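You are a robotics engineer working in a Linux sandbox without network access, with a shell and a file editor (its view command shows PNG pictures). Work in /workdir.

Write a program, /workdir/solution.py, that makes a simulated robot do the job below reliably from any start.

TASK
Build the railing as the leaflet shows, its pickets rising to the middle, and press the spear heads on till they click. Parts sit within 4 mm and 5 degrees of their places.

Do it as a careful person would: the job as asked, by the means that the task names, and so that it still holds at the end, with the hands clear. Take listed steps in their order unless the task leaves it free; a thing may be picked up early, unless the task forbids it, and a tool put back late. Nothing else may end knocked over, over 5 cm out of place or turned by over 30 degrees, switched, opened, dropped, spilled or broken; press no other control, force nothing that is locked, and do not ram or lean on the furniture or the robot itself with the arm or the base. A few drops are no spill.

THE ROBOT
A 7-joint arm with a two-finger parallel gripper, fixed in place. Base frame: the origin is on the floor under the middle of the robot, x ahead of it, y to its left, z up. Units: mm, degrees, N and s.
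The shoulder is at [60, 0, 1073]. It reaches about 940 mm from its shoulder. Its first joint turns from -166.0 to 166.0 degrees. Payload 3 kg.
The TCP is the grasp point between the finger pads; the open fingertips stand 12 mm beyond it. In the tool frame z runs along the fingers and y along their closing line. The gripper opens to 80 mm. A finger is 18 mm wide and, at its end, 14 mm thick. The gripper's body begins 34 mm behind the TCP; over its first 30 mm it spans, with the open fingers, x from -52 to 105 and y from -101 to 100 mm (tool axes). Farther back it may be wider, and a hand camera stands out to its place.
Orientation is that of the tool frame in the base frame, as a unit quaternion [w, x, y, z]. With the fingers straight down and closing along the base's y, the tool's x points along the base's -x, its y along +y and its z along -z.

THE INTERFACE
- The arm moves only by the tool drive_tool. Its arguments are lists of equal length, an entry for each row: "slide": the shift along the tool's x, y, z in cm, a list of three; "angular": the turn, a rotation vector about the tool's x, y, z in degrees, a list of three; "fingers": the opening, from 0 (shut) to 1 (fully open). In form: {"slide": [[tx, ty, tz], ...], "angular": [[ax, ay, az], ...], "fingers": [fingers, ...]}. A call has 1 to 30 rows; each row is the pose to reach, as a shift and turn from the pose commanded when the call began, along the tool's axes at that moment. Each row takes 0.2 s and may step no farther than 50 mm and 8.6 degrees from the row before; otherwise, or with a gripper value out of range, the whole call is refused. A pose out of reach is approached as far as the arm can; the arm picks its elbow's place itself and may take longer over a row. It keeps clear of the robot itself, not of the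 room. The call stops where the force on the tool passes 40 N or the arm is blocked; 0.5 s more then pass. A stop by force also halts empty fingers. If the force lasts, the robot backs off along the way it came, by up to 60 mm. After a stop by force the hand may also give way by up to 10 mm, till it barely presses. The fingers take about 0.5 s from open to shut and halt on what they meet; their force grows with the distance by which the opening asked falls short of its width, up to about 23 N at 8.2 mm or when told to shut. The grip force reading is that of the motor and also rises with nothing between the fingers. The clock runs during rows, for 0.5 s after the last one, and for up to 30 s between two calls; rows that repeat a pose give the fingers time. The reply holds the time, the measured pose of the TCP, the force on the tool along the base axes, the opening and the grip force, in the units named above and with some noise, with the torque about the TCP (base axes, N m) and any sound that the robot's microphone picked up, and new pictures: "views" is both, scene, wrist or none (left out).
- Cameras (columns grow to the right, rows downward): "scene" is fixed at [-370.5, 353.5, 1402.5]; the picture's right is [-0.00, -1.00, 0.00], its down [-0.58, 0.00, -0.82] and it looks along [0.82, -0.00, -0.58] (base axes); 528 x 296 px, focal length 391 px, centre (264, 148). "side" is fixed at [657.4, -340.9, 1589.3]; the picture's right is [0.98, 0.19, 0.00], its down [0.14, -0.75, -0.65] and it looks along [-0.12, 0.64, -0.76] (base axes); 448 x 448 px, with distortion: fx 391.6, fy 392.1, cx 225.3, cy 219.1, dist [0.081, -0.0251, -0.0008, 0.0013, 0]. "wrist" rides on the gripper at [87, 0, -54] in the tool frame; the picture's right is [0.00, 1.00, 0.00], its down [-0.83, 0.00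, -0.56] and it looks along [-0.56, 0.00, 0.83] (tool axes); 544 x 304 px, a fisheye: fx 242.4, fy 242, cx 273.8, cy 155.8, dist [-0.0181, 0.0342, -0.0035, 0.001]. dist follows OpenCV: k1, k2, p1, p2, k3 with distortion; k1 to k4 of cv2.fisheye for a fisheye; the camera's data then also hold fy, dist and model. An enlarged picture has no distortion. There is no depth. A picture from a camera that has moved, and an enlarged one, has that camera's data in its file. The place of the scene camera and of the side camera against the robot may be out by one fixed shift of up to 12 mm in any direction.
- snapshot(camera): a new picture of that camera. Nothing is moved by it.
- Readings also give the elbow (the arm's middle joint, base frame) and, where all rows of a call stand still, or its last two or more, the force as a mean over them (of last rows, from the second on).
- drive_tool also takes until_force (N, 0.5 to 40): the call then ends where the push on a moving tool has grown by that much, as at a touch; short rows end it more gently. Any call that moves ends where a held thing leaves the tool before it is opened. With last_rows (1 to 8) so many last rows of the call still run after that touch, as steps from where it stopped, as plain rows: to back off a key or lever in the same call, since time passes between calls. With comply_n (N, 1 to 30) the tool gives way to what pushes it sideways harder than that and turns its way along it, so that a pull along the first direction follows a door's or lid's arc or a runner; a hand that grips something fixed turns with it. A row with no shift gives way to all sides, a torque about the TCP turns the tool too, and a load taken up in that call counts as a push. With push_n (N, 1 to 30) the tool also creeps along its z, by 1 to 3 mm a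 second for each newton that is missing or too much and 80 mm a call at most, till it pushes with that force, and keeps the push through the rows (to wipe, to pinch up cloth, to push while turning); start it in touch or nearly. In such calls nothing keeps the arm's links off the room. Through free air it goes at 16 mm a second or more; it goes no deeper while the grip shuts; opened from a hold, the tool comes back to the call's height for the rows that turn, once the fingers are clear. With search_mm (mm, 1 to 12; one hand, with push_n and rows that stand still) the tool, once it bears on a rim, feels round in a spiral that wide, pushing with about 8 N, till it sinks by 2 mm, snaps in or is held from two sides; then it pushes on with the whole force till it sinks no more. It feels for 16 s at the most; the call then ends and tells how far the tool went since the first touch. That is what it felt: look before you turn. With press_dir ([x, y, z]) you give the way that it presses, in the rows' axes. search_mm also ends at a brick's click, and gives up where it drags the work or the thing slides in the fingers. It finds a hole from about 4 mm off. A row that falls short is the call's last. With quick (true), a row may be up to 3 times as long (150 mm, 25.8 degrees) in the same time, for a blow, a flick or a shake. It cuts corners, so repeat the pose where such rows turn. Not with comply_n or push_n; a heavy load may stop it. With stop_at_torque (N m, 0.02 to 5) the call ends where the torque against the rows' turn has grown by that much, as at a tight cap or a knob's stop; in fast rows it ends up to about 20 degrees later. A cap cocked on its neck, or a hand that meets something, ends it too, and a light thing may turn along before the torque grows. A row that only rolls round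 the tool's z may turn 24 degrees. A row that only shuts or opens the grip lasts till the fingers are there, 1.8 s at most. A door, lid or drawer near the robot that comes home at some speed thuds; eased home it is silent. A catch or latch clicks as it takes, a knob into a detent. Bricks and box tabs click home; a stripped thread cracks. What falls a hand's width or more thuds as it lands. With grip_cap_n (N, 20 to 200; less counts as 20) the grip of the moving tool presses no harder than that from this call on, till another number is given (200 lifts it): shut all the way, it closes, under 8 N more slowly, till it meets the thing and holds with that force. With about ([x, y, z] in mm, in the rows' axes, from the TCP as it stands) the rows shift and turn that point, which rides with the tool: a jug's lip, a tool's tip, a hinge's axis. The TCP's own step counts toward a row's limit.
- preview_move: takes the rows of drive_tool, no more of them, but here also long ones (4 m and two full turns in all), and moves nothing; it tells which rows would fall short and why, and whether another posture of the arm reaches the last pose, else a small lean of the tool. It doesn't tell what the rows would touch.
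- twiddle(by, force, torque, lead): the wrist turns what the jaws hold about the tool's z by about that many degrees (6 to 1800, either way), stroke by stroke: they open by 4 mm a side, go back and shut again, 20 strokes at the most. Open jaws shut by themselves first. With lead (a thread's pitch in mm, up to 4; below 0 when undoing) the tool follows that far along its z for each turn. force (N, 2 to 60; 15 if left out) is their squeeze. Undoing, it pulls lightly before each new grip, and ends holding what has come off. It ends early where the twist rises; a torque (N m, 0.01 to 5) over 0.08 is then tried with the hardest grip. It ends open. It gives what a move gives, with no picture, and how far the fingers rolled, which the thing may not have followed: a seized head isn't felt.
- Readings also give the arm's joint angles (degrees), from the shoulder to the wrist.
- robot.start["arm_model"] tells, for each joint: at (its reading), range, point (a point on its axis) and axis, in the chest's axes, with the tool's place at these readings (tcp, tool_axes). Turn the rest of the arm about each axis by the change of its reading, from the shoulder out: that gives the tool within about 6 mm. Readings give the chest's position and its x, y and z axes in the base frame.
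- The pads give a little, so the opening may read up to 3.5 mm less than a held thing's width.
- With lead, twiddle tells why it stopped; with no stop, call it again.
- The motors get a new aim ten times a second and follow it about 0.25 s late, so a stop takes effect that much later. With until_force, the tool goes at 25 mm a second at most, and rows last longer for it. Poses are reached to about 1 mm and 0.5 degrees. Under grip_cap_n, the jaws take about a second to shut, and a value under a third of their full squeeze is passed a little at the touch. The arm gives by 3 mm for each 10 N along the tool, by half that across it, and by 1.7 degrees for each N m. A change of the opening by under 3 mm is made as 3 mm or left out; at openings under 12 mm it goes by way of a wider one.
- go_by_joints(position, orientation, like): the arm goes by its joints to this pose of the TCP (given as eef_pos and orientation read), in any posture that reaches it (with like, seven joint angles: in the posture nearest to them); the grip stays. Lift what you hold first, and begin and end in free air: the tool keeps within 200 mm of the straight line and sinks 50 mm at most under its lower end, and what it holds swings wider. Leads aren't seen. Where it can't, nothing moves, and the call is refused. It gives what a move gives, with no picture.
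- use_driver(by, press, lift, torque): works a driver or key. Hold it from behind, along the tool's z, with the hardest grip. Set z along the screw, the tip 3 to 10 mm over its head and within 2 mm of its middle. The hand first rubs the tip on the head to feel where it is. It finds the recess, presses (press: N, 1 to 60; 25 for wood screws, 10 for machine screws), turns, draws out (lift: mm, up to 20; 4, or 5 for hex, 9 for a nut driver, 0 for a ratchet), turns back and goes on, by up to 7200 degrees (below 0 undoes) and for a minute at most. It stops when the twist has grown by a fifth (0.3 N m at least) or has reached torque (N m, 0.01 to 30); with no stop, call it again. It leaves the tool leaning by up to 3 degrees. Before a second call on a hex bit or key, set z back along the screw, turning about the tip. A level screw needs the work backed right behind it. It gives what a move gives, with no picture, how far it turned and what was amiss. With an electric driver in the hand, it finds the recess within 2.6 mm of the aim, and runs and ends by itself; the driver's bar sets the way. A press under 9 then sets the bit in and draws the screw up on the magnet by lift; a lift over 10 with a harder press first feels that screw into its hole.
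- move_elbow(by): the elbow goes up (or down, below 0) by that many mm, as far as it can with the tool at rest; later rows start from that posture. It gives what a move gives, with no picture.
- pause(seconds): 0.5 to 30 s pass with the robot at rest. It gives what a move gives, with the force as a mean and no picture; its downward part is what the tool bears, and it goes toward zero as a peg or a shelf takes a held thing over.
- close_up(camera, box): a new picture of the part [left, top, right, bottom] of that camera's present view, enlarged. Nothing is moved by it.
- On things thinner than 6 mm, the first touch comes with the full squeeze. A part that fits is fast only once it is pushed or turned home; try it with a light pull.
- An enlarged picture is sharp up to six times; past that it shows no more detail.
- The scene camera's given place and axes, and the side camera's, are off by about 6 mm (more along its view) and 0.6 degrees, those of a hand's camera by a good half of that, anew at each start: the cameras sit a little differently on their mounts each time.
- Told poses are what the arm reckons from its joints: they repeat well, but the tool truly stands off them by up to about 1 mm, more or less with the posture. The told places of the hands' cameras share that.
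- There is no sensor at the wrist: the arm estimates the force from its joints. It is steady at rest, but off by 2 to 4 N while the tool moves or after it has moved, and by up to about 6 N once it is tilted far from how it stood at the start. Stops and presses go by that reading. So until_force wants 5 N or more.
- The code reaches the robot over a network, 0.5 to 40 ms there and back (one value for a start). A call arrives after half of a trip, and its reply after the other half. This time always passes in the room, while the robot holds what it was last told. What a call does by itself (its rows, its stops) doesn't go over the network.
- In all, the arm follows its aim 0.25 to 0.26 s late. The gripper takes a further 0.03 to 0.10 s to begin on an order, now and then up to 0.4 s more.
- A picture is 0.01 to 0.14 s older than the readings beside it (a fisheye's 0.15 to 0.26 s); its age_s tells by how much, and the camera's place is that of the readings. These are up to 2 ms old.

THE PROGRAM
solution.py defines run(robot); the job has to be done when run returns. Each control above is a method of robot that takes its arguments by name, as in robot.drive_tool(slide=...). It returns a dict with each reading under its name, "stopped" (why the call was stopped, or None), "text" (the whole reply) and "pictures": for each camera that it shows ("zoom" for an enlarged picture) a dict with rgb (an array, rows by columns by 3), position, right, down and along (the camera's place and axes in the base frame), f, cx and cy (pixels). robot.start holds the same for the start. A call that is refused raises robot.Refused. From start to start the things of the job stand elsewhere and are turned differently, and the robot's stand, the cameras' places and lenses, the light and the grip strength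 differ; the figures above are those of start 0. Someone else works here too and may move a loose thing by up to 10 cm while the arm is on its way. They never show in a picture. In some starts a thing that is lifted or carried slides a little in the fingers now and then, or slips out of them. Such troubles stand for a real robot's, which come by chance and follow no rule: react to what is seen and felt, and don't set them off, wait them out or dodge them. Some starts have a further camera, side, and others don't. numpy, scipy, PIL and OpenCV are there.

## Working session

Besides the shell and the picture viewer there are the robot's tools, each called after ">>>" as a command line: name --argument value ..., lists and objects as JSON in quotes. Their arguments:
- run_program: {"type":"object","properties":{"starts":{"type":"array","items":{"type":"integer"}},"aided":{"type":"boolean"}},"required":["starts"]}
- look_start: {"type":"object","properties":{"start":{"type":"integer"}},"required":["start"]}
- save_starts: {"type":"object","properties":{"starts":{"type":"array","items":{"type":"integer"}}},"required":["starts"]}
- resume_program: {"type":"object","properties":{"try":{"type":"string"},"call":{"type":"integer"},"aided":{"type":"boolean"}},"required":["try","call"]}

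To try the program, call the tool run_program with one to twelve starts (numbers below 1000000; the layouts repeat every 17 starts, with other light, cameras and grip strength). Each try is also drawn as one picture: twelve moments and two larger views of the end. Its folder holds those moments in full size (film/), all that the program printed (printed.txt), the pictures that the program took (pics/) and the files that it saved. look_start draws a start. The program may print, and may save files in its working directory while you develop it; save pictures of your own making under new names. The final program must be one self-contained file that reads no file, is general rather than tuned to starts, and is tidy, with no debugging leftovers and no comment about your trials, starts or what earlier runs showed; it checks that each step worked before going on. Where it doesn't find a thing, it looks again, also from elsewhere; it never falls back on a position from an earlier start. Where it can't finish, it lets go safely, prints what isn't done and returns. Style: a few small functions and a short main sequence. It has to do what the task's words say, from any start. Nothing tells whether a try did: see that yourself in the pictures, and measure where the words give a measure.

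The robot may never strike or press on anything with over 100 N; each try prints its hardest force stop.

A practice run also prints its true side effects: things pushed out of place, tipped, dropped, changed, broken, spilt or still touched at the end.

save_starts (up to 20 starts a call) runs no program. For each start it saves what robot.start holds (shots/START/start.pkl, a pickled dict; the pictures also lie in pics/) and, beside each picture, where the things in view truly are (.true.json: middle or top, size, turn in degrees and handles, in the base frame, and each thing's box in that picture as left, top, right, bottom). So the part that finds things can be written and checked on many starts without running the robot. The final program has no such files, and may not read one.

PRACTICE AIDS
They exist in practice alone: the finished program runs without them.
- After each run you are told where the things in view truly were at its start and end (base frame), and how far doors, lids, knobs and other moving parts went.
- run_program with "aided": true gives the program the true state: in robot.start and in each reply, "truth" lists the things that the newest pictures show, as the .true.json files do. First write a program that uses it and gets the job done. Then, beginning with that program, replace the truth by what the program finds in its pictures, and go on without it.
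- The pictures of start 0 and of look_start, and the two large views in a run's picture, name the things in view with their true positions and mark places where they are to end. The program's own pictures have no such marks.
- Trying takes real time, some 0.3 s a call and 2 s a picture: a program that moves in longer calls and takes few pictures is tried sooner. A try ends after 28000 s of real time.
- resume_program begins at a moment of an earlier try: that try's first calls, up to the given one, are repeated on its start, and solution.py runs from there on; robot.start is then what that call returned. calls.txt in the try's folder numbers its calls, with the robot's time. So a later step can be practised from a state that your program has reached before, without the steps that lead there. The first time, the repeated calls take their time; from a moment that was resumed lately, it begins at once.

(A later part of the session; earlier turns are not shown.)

```bash
cd /workdir && diff -r tmp/src_036 src | head -300
```

```text
diff -r tmp/src_036/06_mode.py src/06_mode.py
1c1
< MODE = dict()  #DEV
---
> MODE = dict(picket=(0.5, 5), collar=(0.7, 3), ring=(0.5, 4), head=(1, 5))  #DEV
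diff -r tmp/src_036/25_hand.py src/25_hand.py
36c36
<         self.opening = round(width / np.cos(np.radians(slant)) + 18 * np.tan(np.radians(slant))) + 11
---
>         self.opening = width and round(width / np.cos(np.radians(slant)) + 18 * np.tan(np.radians(slant))) + 11
95,96d94
< 
< 
diff -r tmp/src_036/45_plan.py src/45_plan.py
8c8,9
<         clouds = [(carry(T, shape.skin), 13 * (shape is LEAFLET.shape)) for shape, T in things]
---
>         clouds = [(carry(T, shape.skin), np.minimum(shape.skin[:, 2] / 4, 13) * (shape is LEAFLET.shape))
>                   for shape, T in things]
87a89
>         self.clicked = False
diff -r tmp/src_036/60_work.py src/60_work.py
125c125
<     for thing in [Thing(place.kind, place.T, place) for place in places]:
---
>     for thing in [Thing(place.kind, place.T, place) for place in places if place.clicked or place.kind is not SPEAR]:
240a241,306
> def presses(thing):
>     """Ways to set an edge of the shut fingertips on top of a lying part, from any side."""
>     kind, skin, grips = thing.kind, carry(thing.T, thing.kind.shape.skin), []
>     ends = (-24, 0, 24) if kind is RING else (-60, 0, 60)
>     for x, y in itertools.product(ends, (-7, 0, 7)):
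>         spot = carry(level(thing.T, kind), (x, y, 0))[:2]
>         under = skin[length(skin[:, :2] - spot) < 13]
>         if len(under):
>             grips += grips_at(inverse(thing.T) @ shift(*spot, under[:, 2].max()), 0, (15, -15, -30, -50),
>                               abs(x) / 100 + abs(y) / 10, range(0, 360, 20), floor=0)
>     return grips
> 
> 
> def drags(work, thing):
>     """The shifts, best first, that would draw a lying part along the table to where it has more room."""
>     skin, others = carry(thing.T, thing.kind.shape.skin), work.others(thing)
> 
>     def space(way):
>         gaps = [shape.gap(carry(inverse(T), skin + way)).min() for shape, T in others]
>         return min(work.table.inset(skin + way).min(), *gaps)
> 
>     def merit(way):
>         return min(space(way), 60) - abs(length((thing.middle + way - work.arm.chain.shoulder)[:2]) - 560) / 4
> 
>     ways = [carry(spin("z", angle), (far, 0, 0)) for angle in range(0, 360, 20) for far in (30, 60, 100)]
>     least, tight = merit(np.zeros(3)) + 6, np.clip(space(np.zeros(3)), -3, 2) - 0.5
>     return [way for way in sorted(ways, key=lambda way: length(way) / 10 - merit(way))
>             if merit(way) > least and all(space(way * k / 6) > tight for k in range(1, 7))]
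> 
> 
> def plan_drag(work, thing):
>     """A lane that sets the fingers on a lying part, and a shift by which they can then draw it; or None for both."""
>     kind, room, ways = thing.kind, work.room(work.others(thing)), drags(work, thing)
>     place = Place(Kind(kind.name, kind.shape, kind.colour, kind.rests, [UPRIGHT]), thing.T)
>     picks = sorted(lanes(room, place, presses(thing) if ways else ()).values(), key=lambda lane: lane.cost)
>     for way, lane in itertools.product(ways, picks[:20]):
>         tools = np.array([shift(*way * k / 6) @ thing.T @ lane.hold for k in range(1, 7)])
>         if not any(room.lift(tool, 0) for tool in tools):
>             q, works = room.chain.solve(tools, [lane.q] * 6, rounds=20, ease=0)
>             if works.all() and room.arm_gap(q).min() > 8:
>                 return lane, way
>     return None, None
> 
> 
> def drag_free(work, thing):
>     """Presses the shut fingers on a part that no grip suits, and draws it into the open; tells whether it could."""
>     arm, planned, (lane, way) = work.arm, thing.middle, plan_drag(work, thing)
>     if lane is None:
>         return False
>     log('DRAG', thing.kind.name, 'tilt', np.degrees(np.arccos(-.9999 * (thing.T @ lane.hold)[2, 2])), lane.cost, way, thing.middle, truly(thing.kind, thing.T))  #DEV
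>     tool = thing.T @ lane.hold
>     work.go(lane.q)
>     locate(work, thing)
>     if length(thing.middle - planned) < 4 and alike(arm.T, arm.chain.tools(lane.q[None])[0], 10):
>         tool = shift(*thing.middle - planned) @ tool
>         arm.move(shift(z=lane.top) @ tool, opening=0, rests=3)
>         if arm.move(tool, step=10, until_force=8):
>             arm.move(tool, tool, tool, tool, shift(*way) @ tool, step=4, push_n=7, press_dir=(-tool[2, :3]).tolist())
>             arm.T = arm.measured
>             thing.T = shift(*(arm.T - tool)[:2, 3]) @ thing.T
>         arm.move(shift(z=lane.top) @ arm.T, step=15)
>         arm.fingers(80)
>         examine(work, thing)
>     return True
> 
> 
301c367,368
<         return "snap" in arm.sounds
---
>         place.clicked = "snap" in arm.sounds
>         return place.clicked
393c460
<     """Turns one of the parts for these places so that it can be gripped, or else has them all sought anew."""
---
>     """Turns or drags one of the parts for these places so that it can be gripped, or else has them all sought anew."""
395c462
<     if not any(turn_free(work, thing) for thing in parts):
---
>     if not any(free(work, thing) for free in (turn_free, drag_free) for thing in parts):
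diff -r tmp/src_036/70_dev.py src/70_dev.py
7c7
<     for name, (chance, count) in MODE.items() if TRUTH.get('now') else ():  #DEV
---
>     for name, (chance, count) in MODE.items() if TRUTH.get('now') and length(work.base.T[:2, 3] - (398, 490)) > 4 else ():  #DEV
13c13
<     if not DROPS.get('now') or (q is None and rng.random() < (0.8 if work.held.kind in PICKETS else 0.6)): return  #DEV
---
>     if not DROPS.get('now') or (q is None and rng.random() < 0.9): return  #DEV
16c16
<     else: arm.swing(arm.q + (q - arm.q) * rng.uniform(0.05, 0.5))  #DEV
---
>     else: arm.swing(arm.q + (q - arm.q) * rng.uniform(0.2, 0.9))  #DEV
```

```bash
cd /workdir && cat src/60_work.py
```

```text
# ---------------------------------------------------------------- the arm among the things

class Trouble(Exception):
    """A step did not work out."""


class Work:
    """The arm at its table, what is known of the things there, and the one that it holds."""

    def __init__(self, robot):
        self.arm, self.table, self.base, self.things = Arm(robot), None, None, []
        self.held, self.hold, self.width = None, None, 0.0        # hold is the tool's pose in the held thing's axes
        self.origin = None        # the lane by which it was taken
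        ARMS.append(self)  #DEV

    def others(self, thing=None):
        return [other for other in self.things if other not in (thing, self.held)]

    def loose(self, kind):
        return [thing for thing in self.things if thing.kind is kind and not thing.place]

    def built(self):
        return [thing for thing in self.things if thing.place]

    def room(self, things=None):
        return Room(self.arm.chain, self.table, self.others() if things is None else things)

    def forget(self, thing):
        self.things.remove(thing)
        if thing is self.held:
            self.held = None
        elif not thing.place:
            self.table.failed.append(thing)

    def lose(self, thing, how):
        self.forget(thing)
        raise Trouble(f"a {thing.kind.name} {how}")

    def check_grip(self):
        if self.held and self.arm.gap < self.width / 2:
            self.lose(self.held, "slipped out of the fingers")

    def go(self, q):
        """Takes the arm to a posture: straight up till it is clear, then by a free way."""
        arm, room, opening = self.arm, self.room(), round(self.arm.gap)
        held = (self.held.kind.shape, inverse(self.hold)) if self.held else None
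        up = room.lift(arm.T, opening, 13, held)
        if up > 0:
            arm.move(shift(z=up + 1) @ arm.T, step=12, until_force=15)
        way = room.route(arm.q, q, opening, held)
        if way is None:
            raise Trouble("there is no free way for the arm")
        for posture in way:
            if posture is way[-1]: inject(self, q=posture)  #DEV
            arrived = arm.swing(posture)
            self.check_grip()
            if not arrived:
                raise Trouble("the arm was stopped on its way")

    def views_of(self, things, from_here=True):
        """Yields views of some things: from where the arm stands, then from other sides."""
        corners = np.vstack([thing.corners for thing in things])
        if from_here:
            yield self.arm.look(surround(corners, 14))
        points = np.vstack([carry(T, shape.points[::1 + len(shape.points) // 60]) for shape, T in things])
        for q in viewpoints(self.room(), points, self.others()):
            self.go(q)
            yield self.arm.look(surround(corners, 25))

    def base_in(self, views):
        """The pose of the bottom rail as the views show it, or None."""
        base, others = self.base, [thing for thing in self.things if thing is not self.base]
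        T, support = fit(views, BASE, base.T, base.T, (1.5, 1.5, 0.5, 0.03, 0.03, 0.4), others)
        log('  base', support, apart(base.T, T))  #DEV
        return T if support > SEEN else None

    def move_base(self, T):
        """Notes a new pose of the bottom rail, and so of all that is built on it."""
        self.base.T, self.table.centre[2] = T, T[2, 3]
        for thing in self.built():
            thing.T = thing.place.T


def surround(points, margin):
    """The points, and more that lie so far from them."""
    return np.vstack([points + margin * way for way in (*np.eye(3), *-np.eye(3))])


# ---------------------------------------------------------------- looking over the table

def get_bearings(work):
    """Looks the table over, sets the camera right by the finger pads and the bottom rail, and takes stock."""
    arm = work.arm
    arm.move(shift(z=arm.chain.shoulder[2] + 150 - arm.T[2, 3]) @ arm.T, opening=80)
    for turn in (0, 9, -9):
        views, pad_views = [arm.look() for q in lookouts(arm, turn) if arm.swing(q)], []
        for opening in (30, 80):
            arm.fingers(opening)
            pad_views.append(arm.look(carry(arm.T, box(-25, 25, -opening / 2 - 25, opening / 2 + 25, -15, 20))))
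        found = first_sight(views, pad_views, work_point(arm))
        if found:
            arm.lens, work.table, work.base = found
            arm.table_tint, work.things = work.table.tint, [work.base]
            take_stock(views, work.table, work.things, fallen=False)
            note_things(work)  #DEV
            return
    raise Trouble("the bottom rail was not found")


def survey(work, turn, places):
    """Looks the table over again: forgets what is not where it was, and finds what is missing, also in the places."""
    views, base = [], work.base
    work.go(work.arm.q)
    work.arm.fingers(80)
    for q in lookouts(work.arm, turn):
        work.go(q)
        views.append(work.arm.look())
    for thing in [thing for thing in work.others(base) if not thing.place]:
        if measure(views, thing.kind, thing.T, work.others(thing), 2)[1] < least_support(thing.kind):
            work.things.remove(thing)
    if work.base_in(views) is None:
        loose = [thing for thing in work.others(base) if not thing.place]
        for found in find(views, work.table, BASE, loose, 1, fallen=False):
            work.move_base(min(found.T @ BASE.turns, key=lambda T: length(apart(base.T, T)[3:])))
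    for thing in [Thing(place.kind, place.T, place) for place in places if place.clicked or place.kind is not SPEAR]:
        if missing(thing.kind, work.things) and sits(work, thing, views, base.T):
            work.things.append(thing)
            if amiss(work, [thing], False):
                work.things.remove(thing)
    take_stock(views, work.table, work.things, fallen=True)
    note_things(work)  #DEV


def examine(work, thing):
    """Measures a fallen thing in close views from several sides, and forgets it if they do not show it."""
    kind, others, views = thing.kind, work.others(thing), list(work.views_of([thing], from_here=False))
    thing.doubtful = False
    if not views:
        return
    below = np.array([*thing.middle[:2], work.table.centre[2]])
    fits = refits(views, kind, thing.T, others)
    fits += askew(views, work.table, kind, others, 1, below, kind.shape.radius + 80)
    thing.T, support = max(fits, key=lambda entry: entry[1])
    log('  found close', kind.name, np.array([support for _, support in fits]), thing.middle, np.degrees(np.arccos(thing.T[2, 2] * .99999)), truly(kind, thing.T))  #DEV
    if support < (SEEN if kind is CHANNEL else SEEN + 0.12):
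        work.forget(thing)
    elif kind in PICKETS:
        ends = thing.T, thing.T @ shift(z=kind.shape.high[2]) @ FLIPPED
        log('  tips', [tip_shown(views, kind, T, others) for T in ends])  #DEV
        thing.T = max(ends, key=lambda T: tip_shown(views, kind, T, others))


def locate(work, thing):
    """Measures a resting thing closely; tells whether it lay as it was thought to."""
    kind, was = thing.kind, thing.T
    either_way = kind is SPEAR and was[2, 2] < 0.5
    sliding = either_way or kind in (CHANNEL, FLAT)
    for count, view in enumerate(work.views_of([thing])):
        fits = [measure([view], kind, T, work.others(thing), 8, sliding) for T in both_ways(kind, was)[:1 + either_way]]
        T, support = max(fits, key=lambda entry: entry[1])
        log('  locate', kind.name, support, apart(was, T), truly(kind, T))  #DEV
        if support > SEEN:
            thing.T = min(T @ kind.turns, key=lambda T: length(apart(was, T)[3:]))
            return count == 0 and alike(was, thing.T)
    work.lose(thing, "is not where it was")


def alike(A, B, within=4):
    off = apart(A, B)
    return length(off[:3]) < within and length(off[3:]) < within


def sits(work, thing, views, base):
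    """Whether the views show a part in its place on the bottom rail, which they show at base."""
    kind, goal, others = thing.kind, base @ thing.place.own, work.others(thing)
    T, support = fit(views, kind, goal, level(goal, kind), (2, 2, 2, 2, 2, 2), others, 2.5)
    share = colour_share(views, kind, T, others, [other for other in others if other.kind.colour == kind.colour])
    middle, off = carry(goal, kind.shape.middle), carry(T - goal, kind.shape.middle)
    sights = np.array([view.eye[:3, 3] for view in views]) - middle
    across = (length(np.cross(sights, off)) / length(sights)).max()
    log('  sits', kind.name, support, apart(goal, T), 'share', share, 'across', across, truly(kind, T))  #DEV
    return support > (0.3 if kind is RING else SEEN) and share > 0.45 and across < 3.5 and length(off) < 7


def amiss(work, things, from_here):
    """Those of some parts of the railing that no view shows in their places."""
    for view in work.views_of(things, from_here):
        base = work.base_in([view])
        things = [thing for thing in things if not sits(work, thing, [view], work.base.T if base is None else base)]
        if not things:
            break
    return things


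# ---------------------------------------------------------------- taking and leaving things

def close_on(work, thing, lane):
    """Comes down the lane on a thing and shuts the fingers on it; returns the pose from which it came."""
    arm, grip = work.arm, lane.grip
    tool = thing.T @ lane.hold
    tool = shift(z=work.room(work.others(thing)).lift(tool, grip.opening)) @ tool
    above = shift(z=arm.T[2, 3] - tool[2, 3]) @ tool
    arm.move(above, opening=grip.opening, rests=2)
    reached = arm.move(tool, until_force=8, step=10) or length(apart(arm.T, tool)[:3]) < 2.5
    if reached:
        arm.fingers(0)
    if not (reached and max(grip.width - 4.5, grip.width / 2) < arm.gap < grip.width + 2.5):
        arm.fingers(grip.opening)
        arm.move(above, step=15)
        grip.cost += 0.5
        work.lose(thing, "was missed by the fingers")
    return above


def turn_free(work, thing):
    """Turns a lying part that no grip suits, by shutting the fingers on it at a slant; tells whether it could."""
    kind, room = thing.kind, work.room(work.others(thing))

    def turned(tool):
        slant = wrap(heading(tool[:3, 1]) - heading(level(thing.T, kind)[:3, 1]), 180)
        return shift(*tool[:3, 3]) @ spin("z", slant) @ shift(*-tool[:3, 3]) @ thing.T

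    for _ in range(3):
        picks = [lane for lane in lanes(room, Place(kind, thing.T), SLANTING.get(kind, ())).values()
                 if not clash(kind, turned(thing.T @ lane.hold), work.others(thing), 0)]
        if not picks:
            return False
        lane = min(picks, key=lambda lane: lane.cost)
        log('TURN FREE', kind.name, SLANTING[kind].index(lane.grip), lane.cost, apart(thing.T, turned(thing.T @ lane.hold)))  #DEV
        work.go(lane.q)
        if locate(work, thing):
            break
    above = close_on(work, thing, lane)
    thing.T = turned(work.arm.T)
    work.arm.fingers(lane.grip.width + 11)
    work.arm.move(above, step=15)
    work.arm.fingers(80)
    return True


def presses(thing):
    """Ways to set an edge of the shut fingertips on top of a lying part, from any side."""
    kind, skin, grips = thing.kind, carry(thing.T, thing.kind.shape.skin), []
    ends = (-24, 0, 24) if kind is RING else (-60, 0, 60)
    for x, y in itertools.product(ends, (-7, 0, 7)):
        spot = carry(level(thing.T, kind), (x, y, 0))[:2]
        under = skin[length(skin[:, :2] - spot) < 13]
        if len(under):
            grips += grips_at(inverse(thing.T) @ shift(*spot, under[:, 2].max()), 0, (15, -15, -30, -50),
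                              abs(x) / 100 + abs(y) / 10, range(0, 360, 20), floor=0)
    return grips


def drags(work, thing):
    """The shifts, best first, that would draw a lying part along the table to where it has more room."""
    skin, others = carry(thing.T, thing.kind.shape.skin), work.others(thing)

    def space(way):
        gaps = [shape.gap(carry(inverse(T), skin + way)).min() for shape, T in others]
        return min(work.table.inset(skin + way).min(), *gaps)

    def merit(way):
        return min(space(way), 60) - abs(length((thing.middle + way - work.arm.chain.shoulder)[:2]) - 560) / 4

    ways = [carry(spin("z", angle), (far, 0, 0)) for angle in range(0, 360, 20) for far in (30, 60, 100)]
    least, tight = merit(np.zeros(3)) + 6, np.clip(space(np.zeros(3)), -3, 2) - 0.5
    return [way for way in sorted(ways, key=lambda way: length(way) / 10 - merit(way))
            if merit(way) > least and all(space(way * k / 6) > tight for k in range(1, 7))]


def plan_drag(work, thing):
    """A lane that sets the fingers on a lying part, and a shift by which they can then draw it; or None for both."""
    kind, room, ways = thing.kind, work.room(work.others(thing)), drags(work, thing)
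    place = Place(Kind(kind.name, kind.shape, kind.colour, kind.rests, [UPRIGHT]), thing.T)
    picks = sorted(lanes(room, place, presses(thing) if ways else ()).values(), key=lambda lane: lane.cost)
    for way, lane in itertools.product(ways, picks[:20]):
        tools = np.array([shift(*way * k / 6) @ thing.T @ lane.hold for k in range(1, 7)])
        if not any(room.lift(tool, 0) for tool in tools):
            q, works = room.chain.solve(tools, [lane.q] * 6, rounds=20, ease=0)
            if works.all() and room.arm_gap(q).min() > 8:
                return lane, way
    return None, None


def drag_free(work, thing):
    """Presses the shut fingers on a part that no grip suits, and draws it into the open; tells whether it could."""
    arm, planned, (lane, way) = work.arm, thing.middle, plan_drag(work, thing)
    if lane is None:
        return False
    log('DRAG', thing.kind.name, 'tilt', np.degrees(np.arccos(-.9999 * (thing.T @ lane.hold)[2, 2])), lane.cost, way, thing.middle, truly(thing.kind, thing.T))  #DEV
    tool = thing.T @ lane.hold
    work.go(lane.q)
    locate(work, thing)
    if length(thing.middle - planned) < 4 and alike(arm.T, arm.chain.tools(lane.q[None])[0], 10):
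        tool = shift(*thing.middle - planned) @ tool
        arm.move(shift(z=lane.top) @ tool, opening=0, rests=3)
        if arm.move(tool, step=10, until_force=8):
            arm.move(tool, tool, tool, tool, shift(*way) @ tool, step=4, push_n=7, press_dir=(-tool[2, :3]).tolist())
            arm.T = arm.measured
            thing.T = shift(*(arm.T - tool)[:2, 3]) @ thing.T
        arm.move(shift(z=lane.top) @ arm.T, step=15)
        arm.fingers(80)
        examine(work, thing)
    return True


def take(work, thing, lane):
    """Grips a thing and lifts it up the lane."""
    arm, grip, above = work.arm, lane.grip, close_on(work, thing, lane)
    work.held, work.hold, work.width = thing, inverse(thing.T) @ arm.T, grip.width
    work.origin = lane._replace(place=Place(thing.kind, thing.T), hold=work.hold)
    inject(work, tool=above)  #DEV
    arm.move(shift(z=lane.place.rise + 10) @ arm.T, step=8)
    arm.move(above, step=15)
    work.check_grip()


def aim(work, place):
    """Looks at the held thing over its place: measures how it is held, and where the bottom rail is."""
    arm, thing = work.arm, work.held
    thing.T = arm.T @ inverse(work.hold)
    mouth = carry(place.T, thing.kind.shape.corners) + (0, 0, place.rise)
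    view = arm.look(surround(np.vstack([thing.corners, mouth, mouth - (0, 0, 30)]), 25))
    work.check_grip()
    for turns in ((4, 0.1, 0.2) if thing.kind is RING else (0.2, 6, 0.2), (0.2, 45, 0.2)):
        span = np.array([8, 0.3, 8, *turns])
        T, support = search([view], thing.kind, arm.T @ inverse(work.hold), arm.T, span, work.others())
        if support > SEEN + 0.12:
            break
    log('  held', thing.kind.name, support, apart(work.hold, inverse(T) @ arm.T), truly(thing.kind, T))  #DEV
    if support < SEEN:
        raise Trouble(f"a {thing.kind.name} has shifted in the fingers")
    thing.T, work.hold = T, inverse(T) @ arm.T
    base = work.base_in([view]) if place.base else None
    if base is not None:
        work.move_base(work.base.T @ nudge(apart(work.base.T, base) / 2))
    elif place.base and place.kind in PICKETS and view.holds(view.pixels(place.T, (0, 0, place.rise)), 60):
        raise Trouble("the bottom rail is not where it was")


def centre_on_groove(work, place):
    """Moves a ring that hangs just over the channel rail to the middle of its groove, and lets the hand settle."""
    arm, channel = work.arm, next(thing for thing in work.built() if thing.kind is CHANNEL)
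    view = arm.look(surround(carry(place.T, RING.shape.corners), 12))
    work.held.T = arm.T @ inverse(work.hold)
    groove = shifted_by_rims(view, channel.T, [thing for thing in work.things if thing is not channel])
    log('  groove', apart(channel.T, groove)[1], 'ring', apart(groove, work.held.T)[1], 'tilt', work.held.T[2, 2], truly(RING, work.held.T))  #DEV
    for _ in range(4):
        aside = apart(groove, arm.measured @ inverse(work.hold))[1]
        if abs(aside) > 0.4:
            arm.move(shift(*-aside * groove[:3, 1]) @ arm.T, rests=9)
    if DROPS.get('groove') and DROPS['groove'].pop(0): arm.move(shift(*DROPS['rng'].choice([-4, 4]) * groove[:3, 1]) @ arm.T, rests=3); log('INJECT groove')  #DEV


def lower(work, place, aside):
    """Lowers the held thing into its place as far as there is room for the hand; tells whether it went."""
    arm, tool = work.arm, place.T @ work.hold
    low = work.room().lift(tool, round(work.width) + 11)
    log('  lower', place.kind.name, 'low', low, 'rise', place.rise)  #DEV
    entered = max(low, place.rise - 8)
    arm.move(shift(*aside, place.rise + 6) @ tool, rests=1)
    free = arm.move(shift(*aside, entered) @ tool, step=2, until_force=8)
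    if place.kind is SPEAR and place.base:
        arm.sounds = ""
        if free:
            arm.move(shift(z=-8) @ tool, step=2, until_force=22)
        place.clicked = "snap" in arm.sounds
        return place.clicked
    if free and entered > low:
        arm.move(shift(z=low) @ tool, step=10, until_force=8)
    if place.kind is RING and place.base:
        centre_on_groove(work, place)
    return not place.base or arm.T[2, 3] - tool[2, 3] < max(low + 3, place.slack)


def let_go(work, lane):
    """Opens the fingers and draws the hand up the lane."""
    arm, thing = work.arm, work.held
    arm.fingers(round(work.width) + 11)
    work.held, thing.T, thing.place = None, lane.place.T, lane.place if lane.place.base else None
    arm.move(shift(z=max(lane.top, arm.T[2, 3] - (thing.T @ work.hold)[2, 3])) @ thing.T @ work.hold, step=20)
    arm.fingers(80)


def leave(work, lane):
    """Brings the held thing by the lane to its place, and lets go of it there."""
    arm, place = work.arm, lane.place
    for _ in range(3):
        work.go(lane.q)
        aim(work, place)
        if alike(work.hold, lane.hold):
            break
        lane = next(iter(lanes(work.room(), place, [Grip(work.hold, work.width)]).values()), None)
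        if lane is None:
            raise Trouble(f"a {place.kind.name} is held so that it cannot be put in its place")
        work.hold = lane.hold
    for aside in [(0, 0)] * 2 + [carry(spin("z", 60 * k), (2.5, 0, 0))[:2] for k in (0, 3, 1, 4, 2, 5)]:
        arm.move(shift(z=place.rise + 12) @ place.T @ work.hold, step=15)
        aim(work, place)
        if not alike(work.hold, lane.hold, 15):
            raise Trouble(f"a {place.kind.name} has turned in the fingers")
        went = lower(work, place, aside)
        work.check_grip()
        if went:
            return let_go(work, lane)
    raise Trouble(f"a {place.kind.name} does not go into its place")


def put_back(work):
    """Lays the held thing down where it was taken from, however it now sits in the fingers."""
    arm, lane = work.arm, work.origin
    log('PUT BACK')  #DEV
    work.go(lane.q)
    work.hold, tool = lane.hold, lane.place.T @ lane.hold
    arm.move(shift(z=lane.top) @ tool)
    arm.move(tool, step=6, until_force=8)
    let_go(work, lane)
    lane.grip.cost += 0.5


def transfer(work, thing, onward):
    """Takes a thing with one of the grips that have a lane onward, and leaves it where that lane ends."""
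    for _ in range(3):
        picks = ways_to(work, thing, onward)
        if not picks:
            raise Trouble(f"a {thing.kind.name} cannot be gripped where it is")
        lane = min(picks.values(), key=lambda lane: lane.cost + onward[lane.grip].cost)
        log('transfer', thing.kind.name, 'grip', GRIPS[thing.kind].index(lane.grip), lane.cost, onward[lane.grip].cost, 'tops', lane.top, onward[lane.grip].top, 'goal' if onward[lane.grip].place.base else 'halt', onward[lane.grip].place.own[:3, 3])  #DEV
        work.go(lane.q)
        if locate(work, thing):
            break
    take(work, thing, lane)
    work.hold = onward[lane.grip].hold @ inverse(lane.hold) @ work.hold
    leave(work, onward[lane.grip])


def ways_to(work, thing, grips, others=None):
    """The lanes by which a resting thing can be taken with these grips."""
    place = Place(thing.kind, thing.T, 30 if thing.kind in PICKETS else 10)
    return lanes(work.room(work.others(thing) if others is None else others), place, grips)


# ---------------------------------------------------------------- building

def choose(work, places):
    """A loose part and the lanes that lead it to one of the places, far ones first, if need be by way of a halt."""
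    for place in sorted(places, key=lambda place: -length((place.T[:3, 3] - work.arm.chain.shoulder)[:2])):
        grips, parts = GRIPS[place.kind], work.loose(place.kind)
        onward = lanes(work.room(), place, BY_FACES if place.kind is RING else grips) if parts else {}
        for detour in (False, True) if onward else ():
            onward = by_way_of_halts(work.room(), place.kind, grips, onward) if detour else onward
            costs = [(lane.cost + onward[grip].cost, thing) for thing in parts
                     for grip, lane in ways_to(work, thing, onward).items()]
            if costs:
                return min(costs, key=lambda entry: entry[0])[1], onward
    return None, None


def free_one(work, places):
    """Turns or drags one of the parts for these places so that it can be gripped, or else has them all sought anew."""
    parts = [thing for kind in dict.fromkeys(place.kind for place in places) for thing in work.loose(kind)]
    if not any(free(work, thing) for free in (turn_free, drag_free) for thing in parts):
        for thing in parts:
            work.forget(thing)
        raise Trouble(f"no {places[0].kind.name} is in sight and within reach")


def shut_in(work, steps):
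    """The loose parts that are in the railing's way, or could not be gripped once it has grown as far as their step."""
    found, built = [], []
    railing = [Thing(place.kind, place.T) for places in steps for place in open_places(work, places)]
    for places in steps:
        built += [Thing(place.kind, place.T) for place in open_places(work, places)]
        for thing in [thing for kind in dict.fromkeys(place.kind for place in places) for thing in work.loose(kind)]:
            skin = carry(thing.T, thing.kind.shape.skin)
            others = [other for other in work.others(thing) if other.place or other.kind not in PICKETS]
            if (any(shape.gap(carry(inverse(T), skin)).min() < 8 for shape, T in railing)
                    or thing.kind not in PICKETS and not ways_to(work, thing, GRIPS[thing.kind], others + built)):
                found.append(thing)
    return found


def bring_forward(work, thing, steps):
    """Moves a part to where the finished railing leaves it in reach; tells whether that could be done now."""
    grips = list(ways_to(work, thing, GRIPS[thing.kind]))
    room = work.room(work.others(thing) + [Thing(place.kind, place.T) for places in steps for place in places])
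    found = [lane for halt in (halts(room, thing.kind) if grips else ()) for lane in lanes(room, halt, grips).values()]
    if found:
        transfer(work, thing, cheapest(found))
    return bool(found)


def open_places(work, places):
    return [place for place in places if not any(thing.place is place for thing in work.things)]


def advance(work, places):
    """Brings one more part towards its place, and checks it there; after the last of a step, checks them all."""
    thing, onward = choose(work, open_places(work, places))
    if thing is None:
        return free_one(work, open_places(work, places))
    transfer(work, thing, onward)
    wrong = amiss(work, [thing], thing.kind is not RING) if thing.place else []
    if not wrong and not open_places(work, places):
        wrong = amiss(work, [thing for thing in work.things if thing.place in places], False)
    if wrong:
        work.lose(wrong[0], "does not sit in its place")


def recover(work, turn, places):
    """Frees the hand, and finds out how everything lies."""
    if work.held:
        put_back(work)
    survey(work, turn, places)
    for thing in [thing for thing in work.things if thing.doubtful]:
        examine(work, thing)


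def build(work, steps):
    """Carries out the steps in their order, and goes on after a trouble as long as there are not too many."""
    early, troubles, unsure = shut_in(work, steps), 0, False
    for _ in range(90):
        places = next((places for places in steps if open_places(work, places)), None)
        if places is None:
            return
        try:
            if unsure:
                recover(work, 9 * (troubles % 3 - 1), open_places(work, places))
                early, unsure = shut_in(work, steps), False
            else:
                early = [thing for thing in early
                         if thing in work.loose(thing.kind) and not bring_forward(work, thing, steps)]
                advance(work, places)
        except Trouble as trouble:
            troubles, unsure = troubles + 1, True
            log('TROUBLE', trouble)  #DEV
            if too_many(work, trouble): raise  #DEV
            if troubles > 15:
                raise
    raise Trouble("the work is not getting on")


def stand_clear(work):
    """Puts back what is still held, and takes the hand well away."""
    try:
        if work.held:
            put_back(work)
        work.go(lookouts(work.arm)[2])
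    except (Trouble, work.arm.robot.Refused) as trouble:
        print(f"The hand could not be taken away: {trouble}.")


def run(robot):
    robot = Spy(robot)  #DEV
    work, steps = Work(robot), []
    try:
        get_bearings(work)
        plan_drops(work)  #DEV
        steps = design(work.base)
        build(work, steps)
        for thing in amiss(work, work.built(), False):
            print(f"Not confirmed: a {thing.kind.name} was not seen in its place at the end.")
    except (Trouble, robot.Refused) as trouble:
        left = [place.kind.name for places in steps for place in open_places(work, places)]
        print(f"Stopped because {trouble}. Not done: {', '.join(left) or 'the railing'}.")
    if work.table:
        stand_clear(work)
    log('end', work.arm.reply['clock'], time.process_time())  #DEV
```

```bash
cd /workdir && python tools/digest.py runs/041_start152 | tail -70 | cut -c1-240; echo; grep -n -B14 -A6 "passed its limit" runs/041_start151/log.txt | cut -c1-260
```

```text
99   sits ring 0.78 [-1.12  2.61 -2.23  1.75  0.79  0.13] share 0.93 across 0.74 TRUE [-1.9 -1.2  1.9] tilt 90
99 transfer ring grip 2 0.64 3.79 tops 65 65 halt [503.38 352.2  765.77]
101   held ring 0.82 [-2.63  0.19  2.   -0.23  0.    0.07] TRUE [-1.  -0.2  1.7] tilt 90
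104   held ring 0.94 [-2.42  0.03  1.27 -0.57 -0.   -0.  ] TRUE [ 0.8 -1.3  2. ] tilt 91
106 call 517   groove -0.6 ring 0.43 tilt 0.0 TRUE [-15.2 -61.   20.3] tilt 90
107   sits ring 0.81 [-2.12  2.75 -2.62  1.79  0.56  0.01] share 0.94 across 1.38 TRUE [-1.4 -1.3  2.3] tilt 90
107 transfer ring grip 3 0.64 4.04 tops 65 65 halt [503.38 352.2  765.78]
109   held ring 0.73 [-2.58  0.01  1.08 -0.08  0.    0.04] TRUE [-0.5 -0.5  1.1] tilt 90
114 call 567   groove -0.6 ring 0.71 tilt 0.0 TRUE [0.4 0.2 1.9] tilt 90
115   sits ring 0.79 [-0.54  3.05  3.14 -1.11  0.32  0.  ] share 0.97 across 0.5 TRUE [ 1.7 -0.1  2.4] tilt 90
118 call 588   found close ring [0.06 0.78 0.47 0.53] [715.09  48.04 748.85] 178.52 TRUE [1.1 0.  2.9] tilt 180
118 transfer ring grip 13 0.98 0.76 tops 65 65 halt [ 528.38 -297.8   746.06]
121 transfer ring grip 13 0.76 3.25 tops 65 65 halt [503.38 552.2  765.56]
126   held ring 0.91 [-1.83  0.12  2.72 -0.39 -0.    0.  ] TRUE [ 0.5 -1.3  1.8] tilt 90
128 call 652   groove -0.2 ring 0.3 tilt -0.01 TRUE [ 0.2 -1.6  2.4] tilt 90
130   base 0.9 [-2.51 -0.28 -0.36 -0.   -0.   -0.12]
149   base 0.98 [ 2.39 -0.8   0.69 -0.   -0.01 -0.02]
150 call 787 force [-2.  2. 17.] spear head grip 5 0.3
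151 call 788 again   lower spear head low 0.0 rise 19
151 call 793 force [-1.4  2.1 19.9] spear head grip 5 0.3
152 call 794 again   lower spear head low 0.0 rise 19
153 call 799 again   lower spear head low 0.0 rise 19
153 call 804 force [-1.3  1.7 20.6] spear head grip 5 0.3
154 call 805 again   lower spear head low 0.0 rise 19
154 call 810 force [-0.7  2.4 18.1] spear head grip 5 0.3
155 call 811 again   lower spear head low 0.0 rise 19
155 call 816 force [-1.3  1.6 19.8] spear head grip 5 0.3
156 call 817 again   lower spear head low 0.0 rise 19
156 call 822 force [-0.4  2.5 19.5] spear head grip 5 0.3
157 call 823 again   lower spear head low 0.0 rise 19
157 call 828 force [-0.4  0.9 17.5] spear head grip 5 0.3
157 call 828 TROUBLE a spear head does not go into its place
157 call 828 PUT BACK
166 call 863 things {} z 740.7 cpu 710.52
167 call 877 INJECT spear head carry [ 635.36    9.29 1059.1 ] from [ 447.59 -232.44  748.91]
167 call 878 heard: thud spear head grip 10 0.
167 call 878 TROUBLE a spear head was dropped for a test
176 call 907   found spear head 0.74 False [633.8    8.48 952.06] 0.39 TRUE [-0.2  0.5  1.1] tilt 0
176 call 907 things {} z 740.7 cpu 743.26
179 call 916   found close spear head [0.76 0.53 0.49 0.75 0.48 0.45 0.1  0.05] [633.99   8.13 952.43] 0.29 TRUE [-0.   0.1  1.4] tilt 0
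179 transfer spear head grip 20 0.44 0.39 tops 65 65 halt [ 503.38 -347.8   740.7 ]
185 call 954 force [-1.2  0.1 13.5] spear head grip 21 0.
186 call 955 again   lower spear head low 0.0 rise 19
186 call 960 force [-3.6  0.6 13.9] spear head grip 21 0.
187 call 961 again   lower spear head low 0.0 rise 19
187 call 966 force [-0.4  1.6 12.5] spear head grip 21 0.
188 call 967 again   lower spear head low 0.0 rise 19
189 call 972 again   lower spear head low 0.0 rise 19
190 call 977 again   lower spear head low 0.0 rise 19
190 call 982 force [-1.7 -0.6 11.7] spear head grip 21 0.
191 call 983 again   lower spear head low 0.0 rise 19
192 call 988 again   lower spear head low 0.0 rise 19
192 call 992 TROUBLE a spear head does not go into its place
192 call 992 PUT BACK
201 call 1026 things {} z 740.76 cpu 783.11
204 call 1045 force [-1.5  1.1 15.1] spear head grip 23 0.
205 call 1046 again   lower spear head low 0.0 rise 19
205 call 1051 force [-2.4  0.2 12.7] spear head grip 23 0.
206 call 1052 again   lower spear head low 0.0 rise 19
207 call 1057 again   lower spear head low 0.0 rise 19
207 call 1062 force [-2.3  1.8 13.8] spear head grip 23 0.
208 call 1063 again   lower spear head low 0.0 rise 19
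209 call 1068 again   lower spear head low 0.0 rise 19
209 call 1073 force [-0.5 -1.  14.3] spear head grip 23 0.
210 call 1074 again   lower spear head low 0.0 rise 19
211 call 1079 again   lower spear head low 0.0 rise 19
211 call 1084 force [-1.1  0.9 12. ] spear head grip 23 0.
211 call 1084 TROUBLE a spear head does not go into its place
211 call 1084 PUT BACK
211 call 1093 end 2036.5 794.12

757-   mv 644 1237.0 [ 477.6 -300.   753.9] err [-0.31  0.01 -0.13  0.23  0.22 -0.01] F [-1.4, -0.7, 0.4] gap 16.5 30.2 q [ -36   31    0  132   -3   16 -123]  mean force: [-1.5, -0.61, 0.29]
758-   mv 645 1238.1 [ 477.2 -299.9  773.9] err [-0.41  0.41 -0.14  0.23  0.22 -0.01] F [-1.1, -0.1, -1.3] gap 16.5 30.1 q [ -36   28    0  133   -3   18 -123] 
759-   mv 646 1239.5 [ 476.9 -300.1  819. ] err [-0.22  0.71  0.1   0.23  0.22 -0.01] F [-1.2, -1.2, -0.6] gap 16.5 29.6 q [ -37   21    1  135   -3   24 -123] 
760-   mv 647 1242.8 [ 541.7 -221.8  851.1] err [-0.07  0.16 -0.74  0.04  0.37 -0.15] F [0.8, 0.5, -0.8] gap 16.5 30.1 q [-37  30   3 111  31  69 -38] 
761-   mv 648 1245.5 [ 640.1 -134.9 1038.7] err [-0.08  0.12  0.39  0.26  0.01 -0.02] F [1.5, 1.8, -1.2] gap 16.5 30.2 q [-40  40   8  88  64 113  49] 
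762-   mv 649 1246.4 [ 640.  -135.4  979.1] err [ 0.32  0.02 -0.11  0.03  0.01 -0.02] F [2.2, 1.3, -0.2] gap 16.5 29.8 q [-39  45   7  88  63 111  44] 
763-   pic 136 f 422.8
764-  held spear head 0.93 [-0.52  0.07  0.25  0.02  0.22 -0.01] TRUE [-20.9  10.   60.9] tilt 46
765-  base 0.99 [ 1.38  0.81  0.06  0.   -0.    0.06]
766-   mv 652 1249.2 [ 642.5 -134.7  957.1] err [12.74  2.47 -0.41 -0.13 -0.21 -1.96] F [4.9, -1.1, 29.0] gap 16.5 29.3 q [-39  48   7  86  62 110  41] 
767-   pic 137 f 418.5
768-  held spear head 0.92 [-0.07  0.01  0.09  0.01 -0.03 -0.02] TRUE [-20.9   9.6  40. ] tilt 51
769-  base 0.85 [ 0.55  0.42 -0.03  0.    0.    0.04]
770-  lower spear head low 0.0 rise 19
771:   mv 655 1251.7 [ 643.2 -134.1  953.9] err [15.6   3.34 -0.1   0.36 -0.02 -2.11] F [2.4, 3.1, -1.4] gap 16.5 29.5 q [-39  48   8  85  62 110  41] stopped in row 2: the force on the tool passed its limit at 53 N (the readings are from after the stop); the 
772-   mv 656 1255.2 [ 640.4 -134.9  925.5] err [ 1.2   0.54 -0.94 -0.16 -0.07 -0.22] F [2.3, 1.8, 1.5] gap 16.5 30.2 q [-38  51   7  85  61 110  41]  stops so far: 1, the hardest at 53 N
773-   mv 657 1257.7 [ 640.8 -134.2  912.8] err [ 7.5   0.94 -0.22 -0.05  0.27 -0.45] F [1.0, 1.0, 15.4] gap 16.5 30.3 q [-38  53   7  84  61 109  40]  heard: snap stops so far: 1, the hardest at 53 N
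774-   mv 658 1259.9 [ 640.4 -134.1  912.8] err [ 7.5   0.54 -0.12 -0.05  0.27 -0.45] F [2.7, 1.1, 0.1] gap 28.4 0.0 q [-38  53   7  84  61 109  40]  mean force: [2.63, 1.06, 0.25] stops so far: 1, the hardest at 53 N
775-   mv 659 1261.2 [ 639.7 -134.2  978.8] err [ 0.5  -0.16 -0.24 -0.05 -0.19  0.01] F [2.5, 2.5, -0.9] gap 28.4 0.0 q [-39  45   8  88  62 111  44]  stops so far: 1, the hardest at 53 N
776-   mv 660 1262.7 [ 639.9 -134.2  979.1] err [ 0.8   0.04 -0.24 -0.05 -0.19  0.01] F [2.0, 1.9, -0.6] gap 80.1 0.1 q [-39  45   8  88  62 111  44]  mean force: [2.04, 1.9, -0.62] stops so far: 1, the hardest at 53 N
777-   pic 138 f 992.3
```

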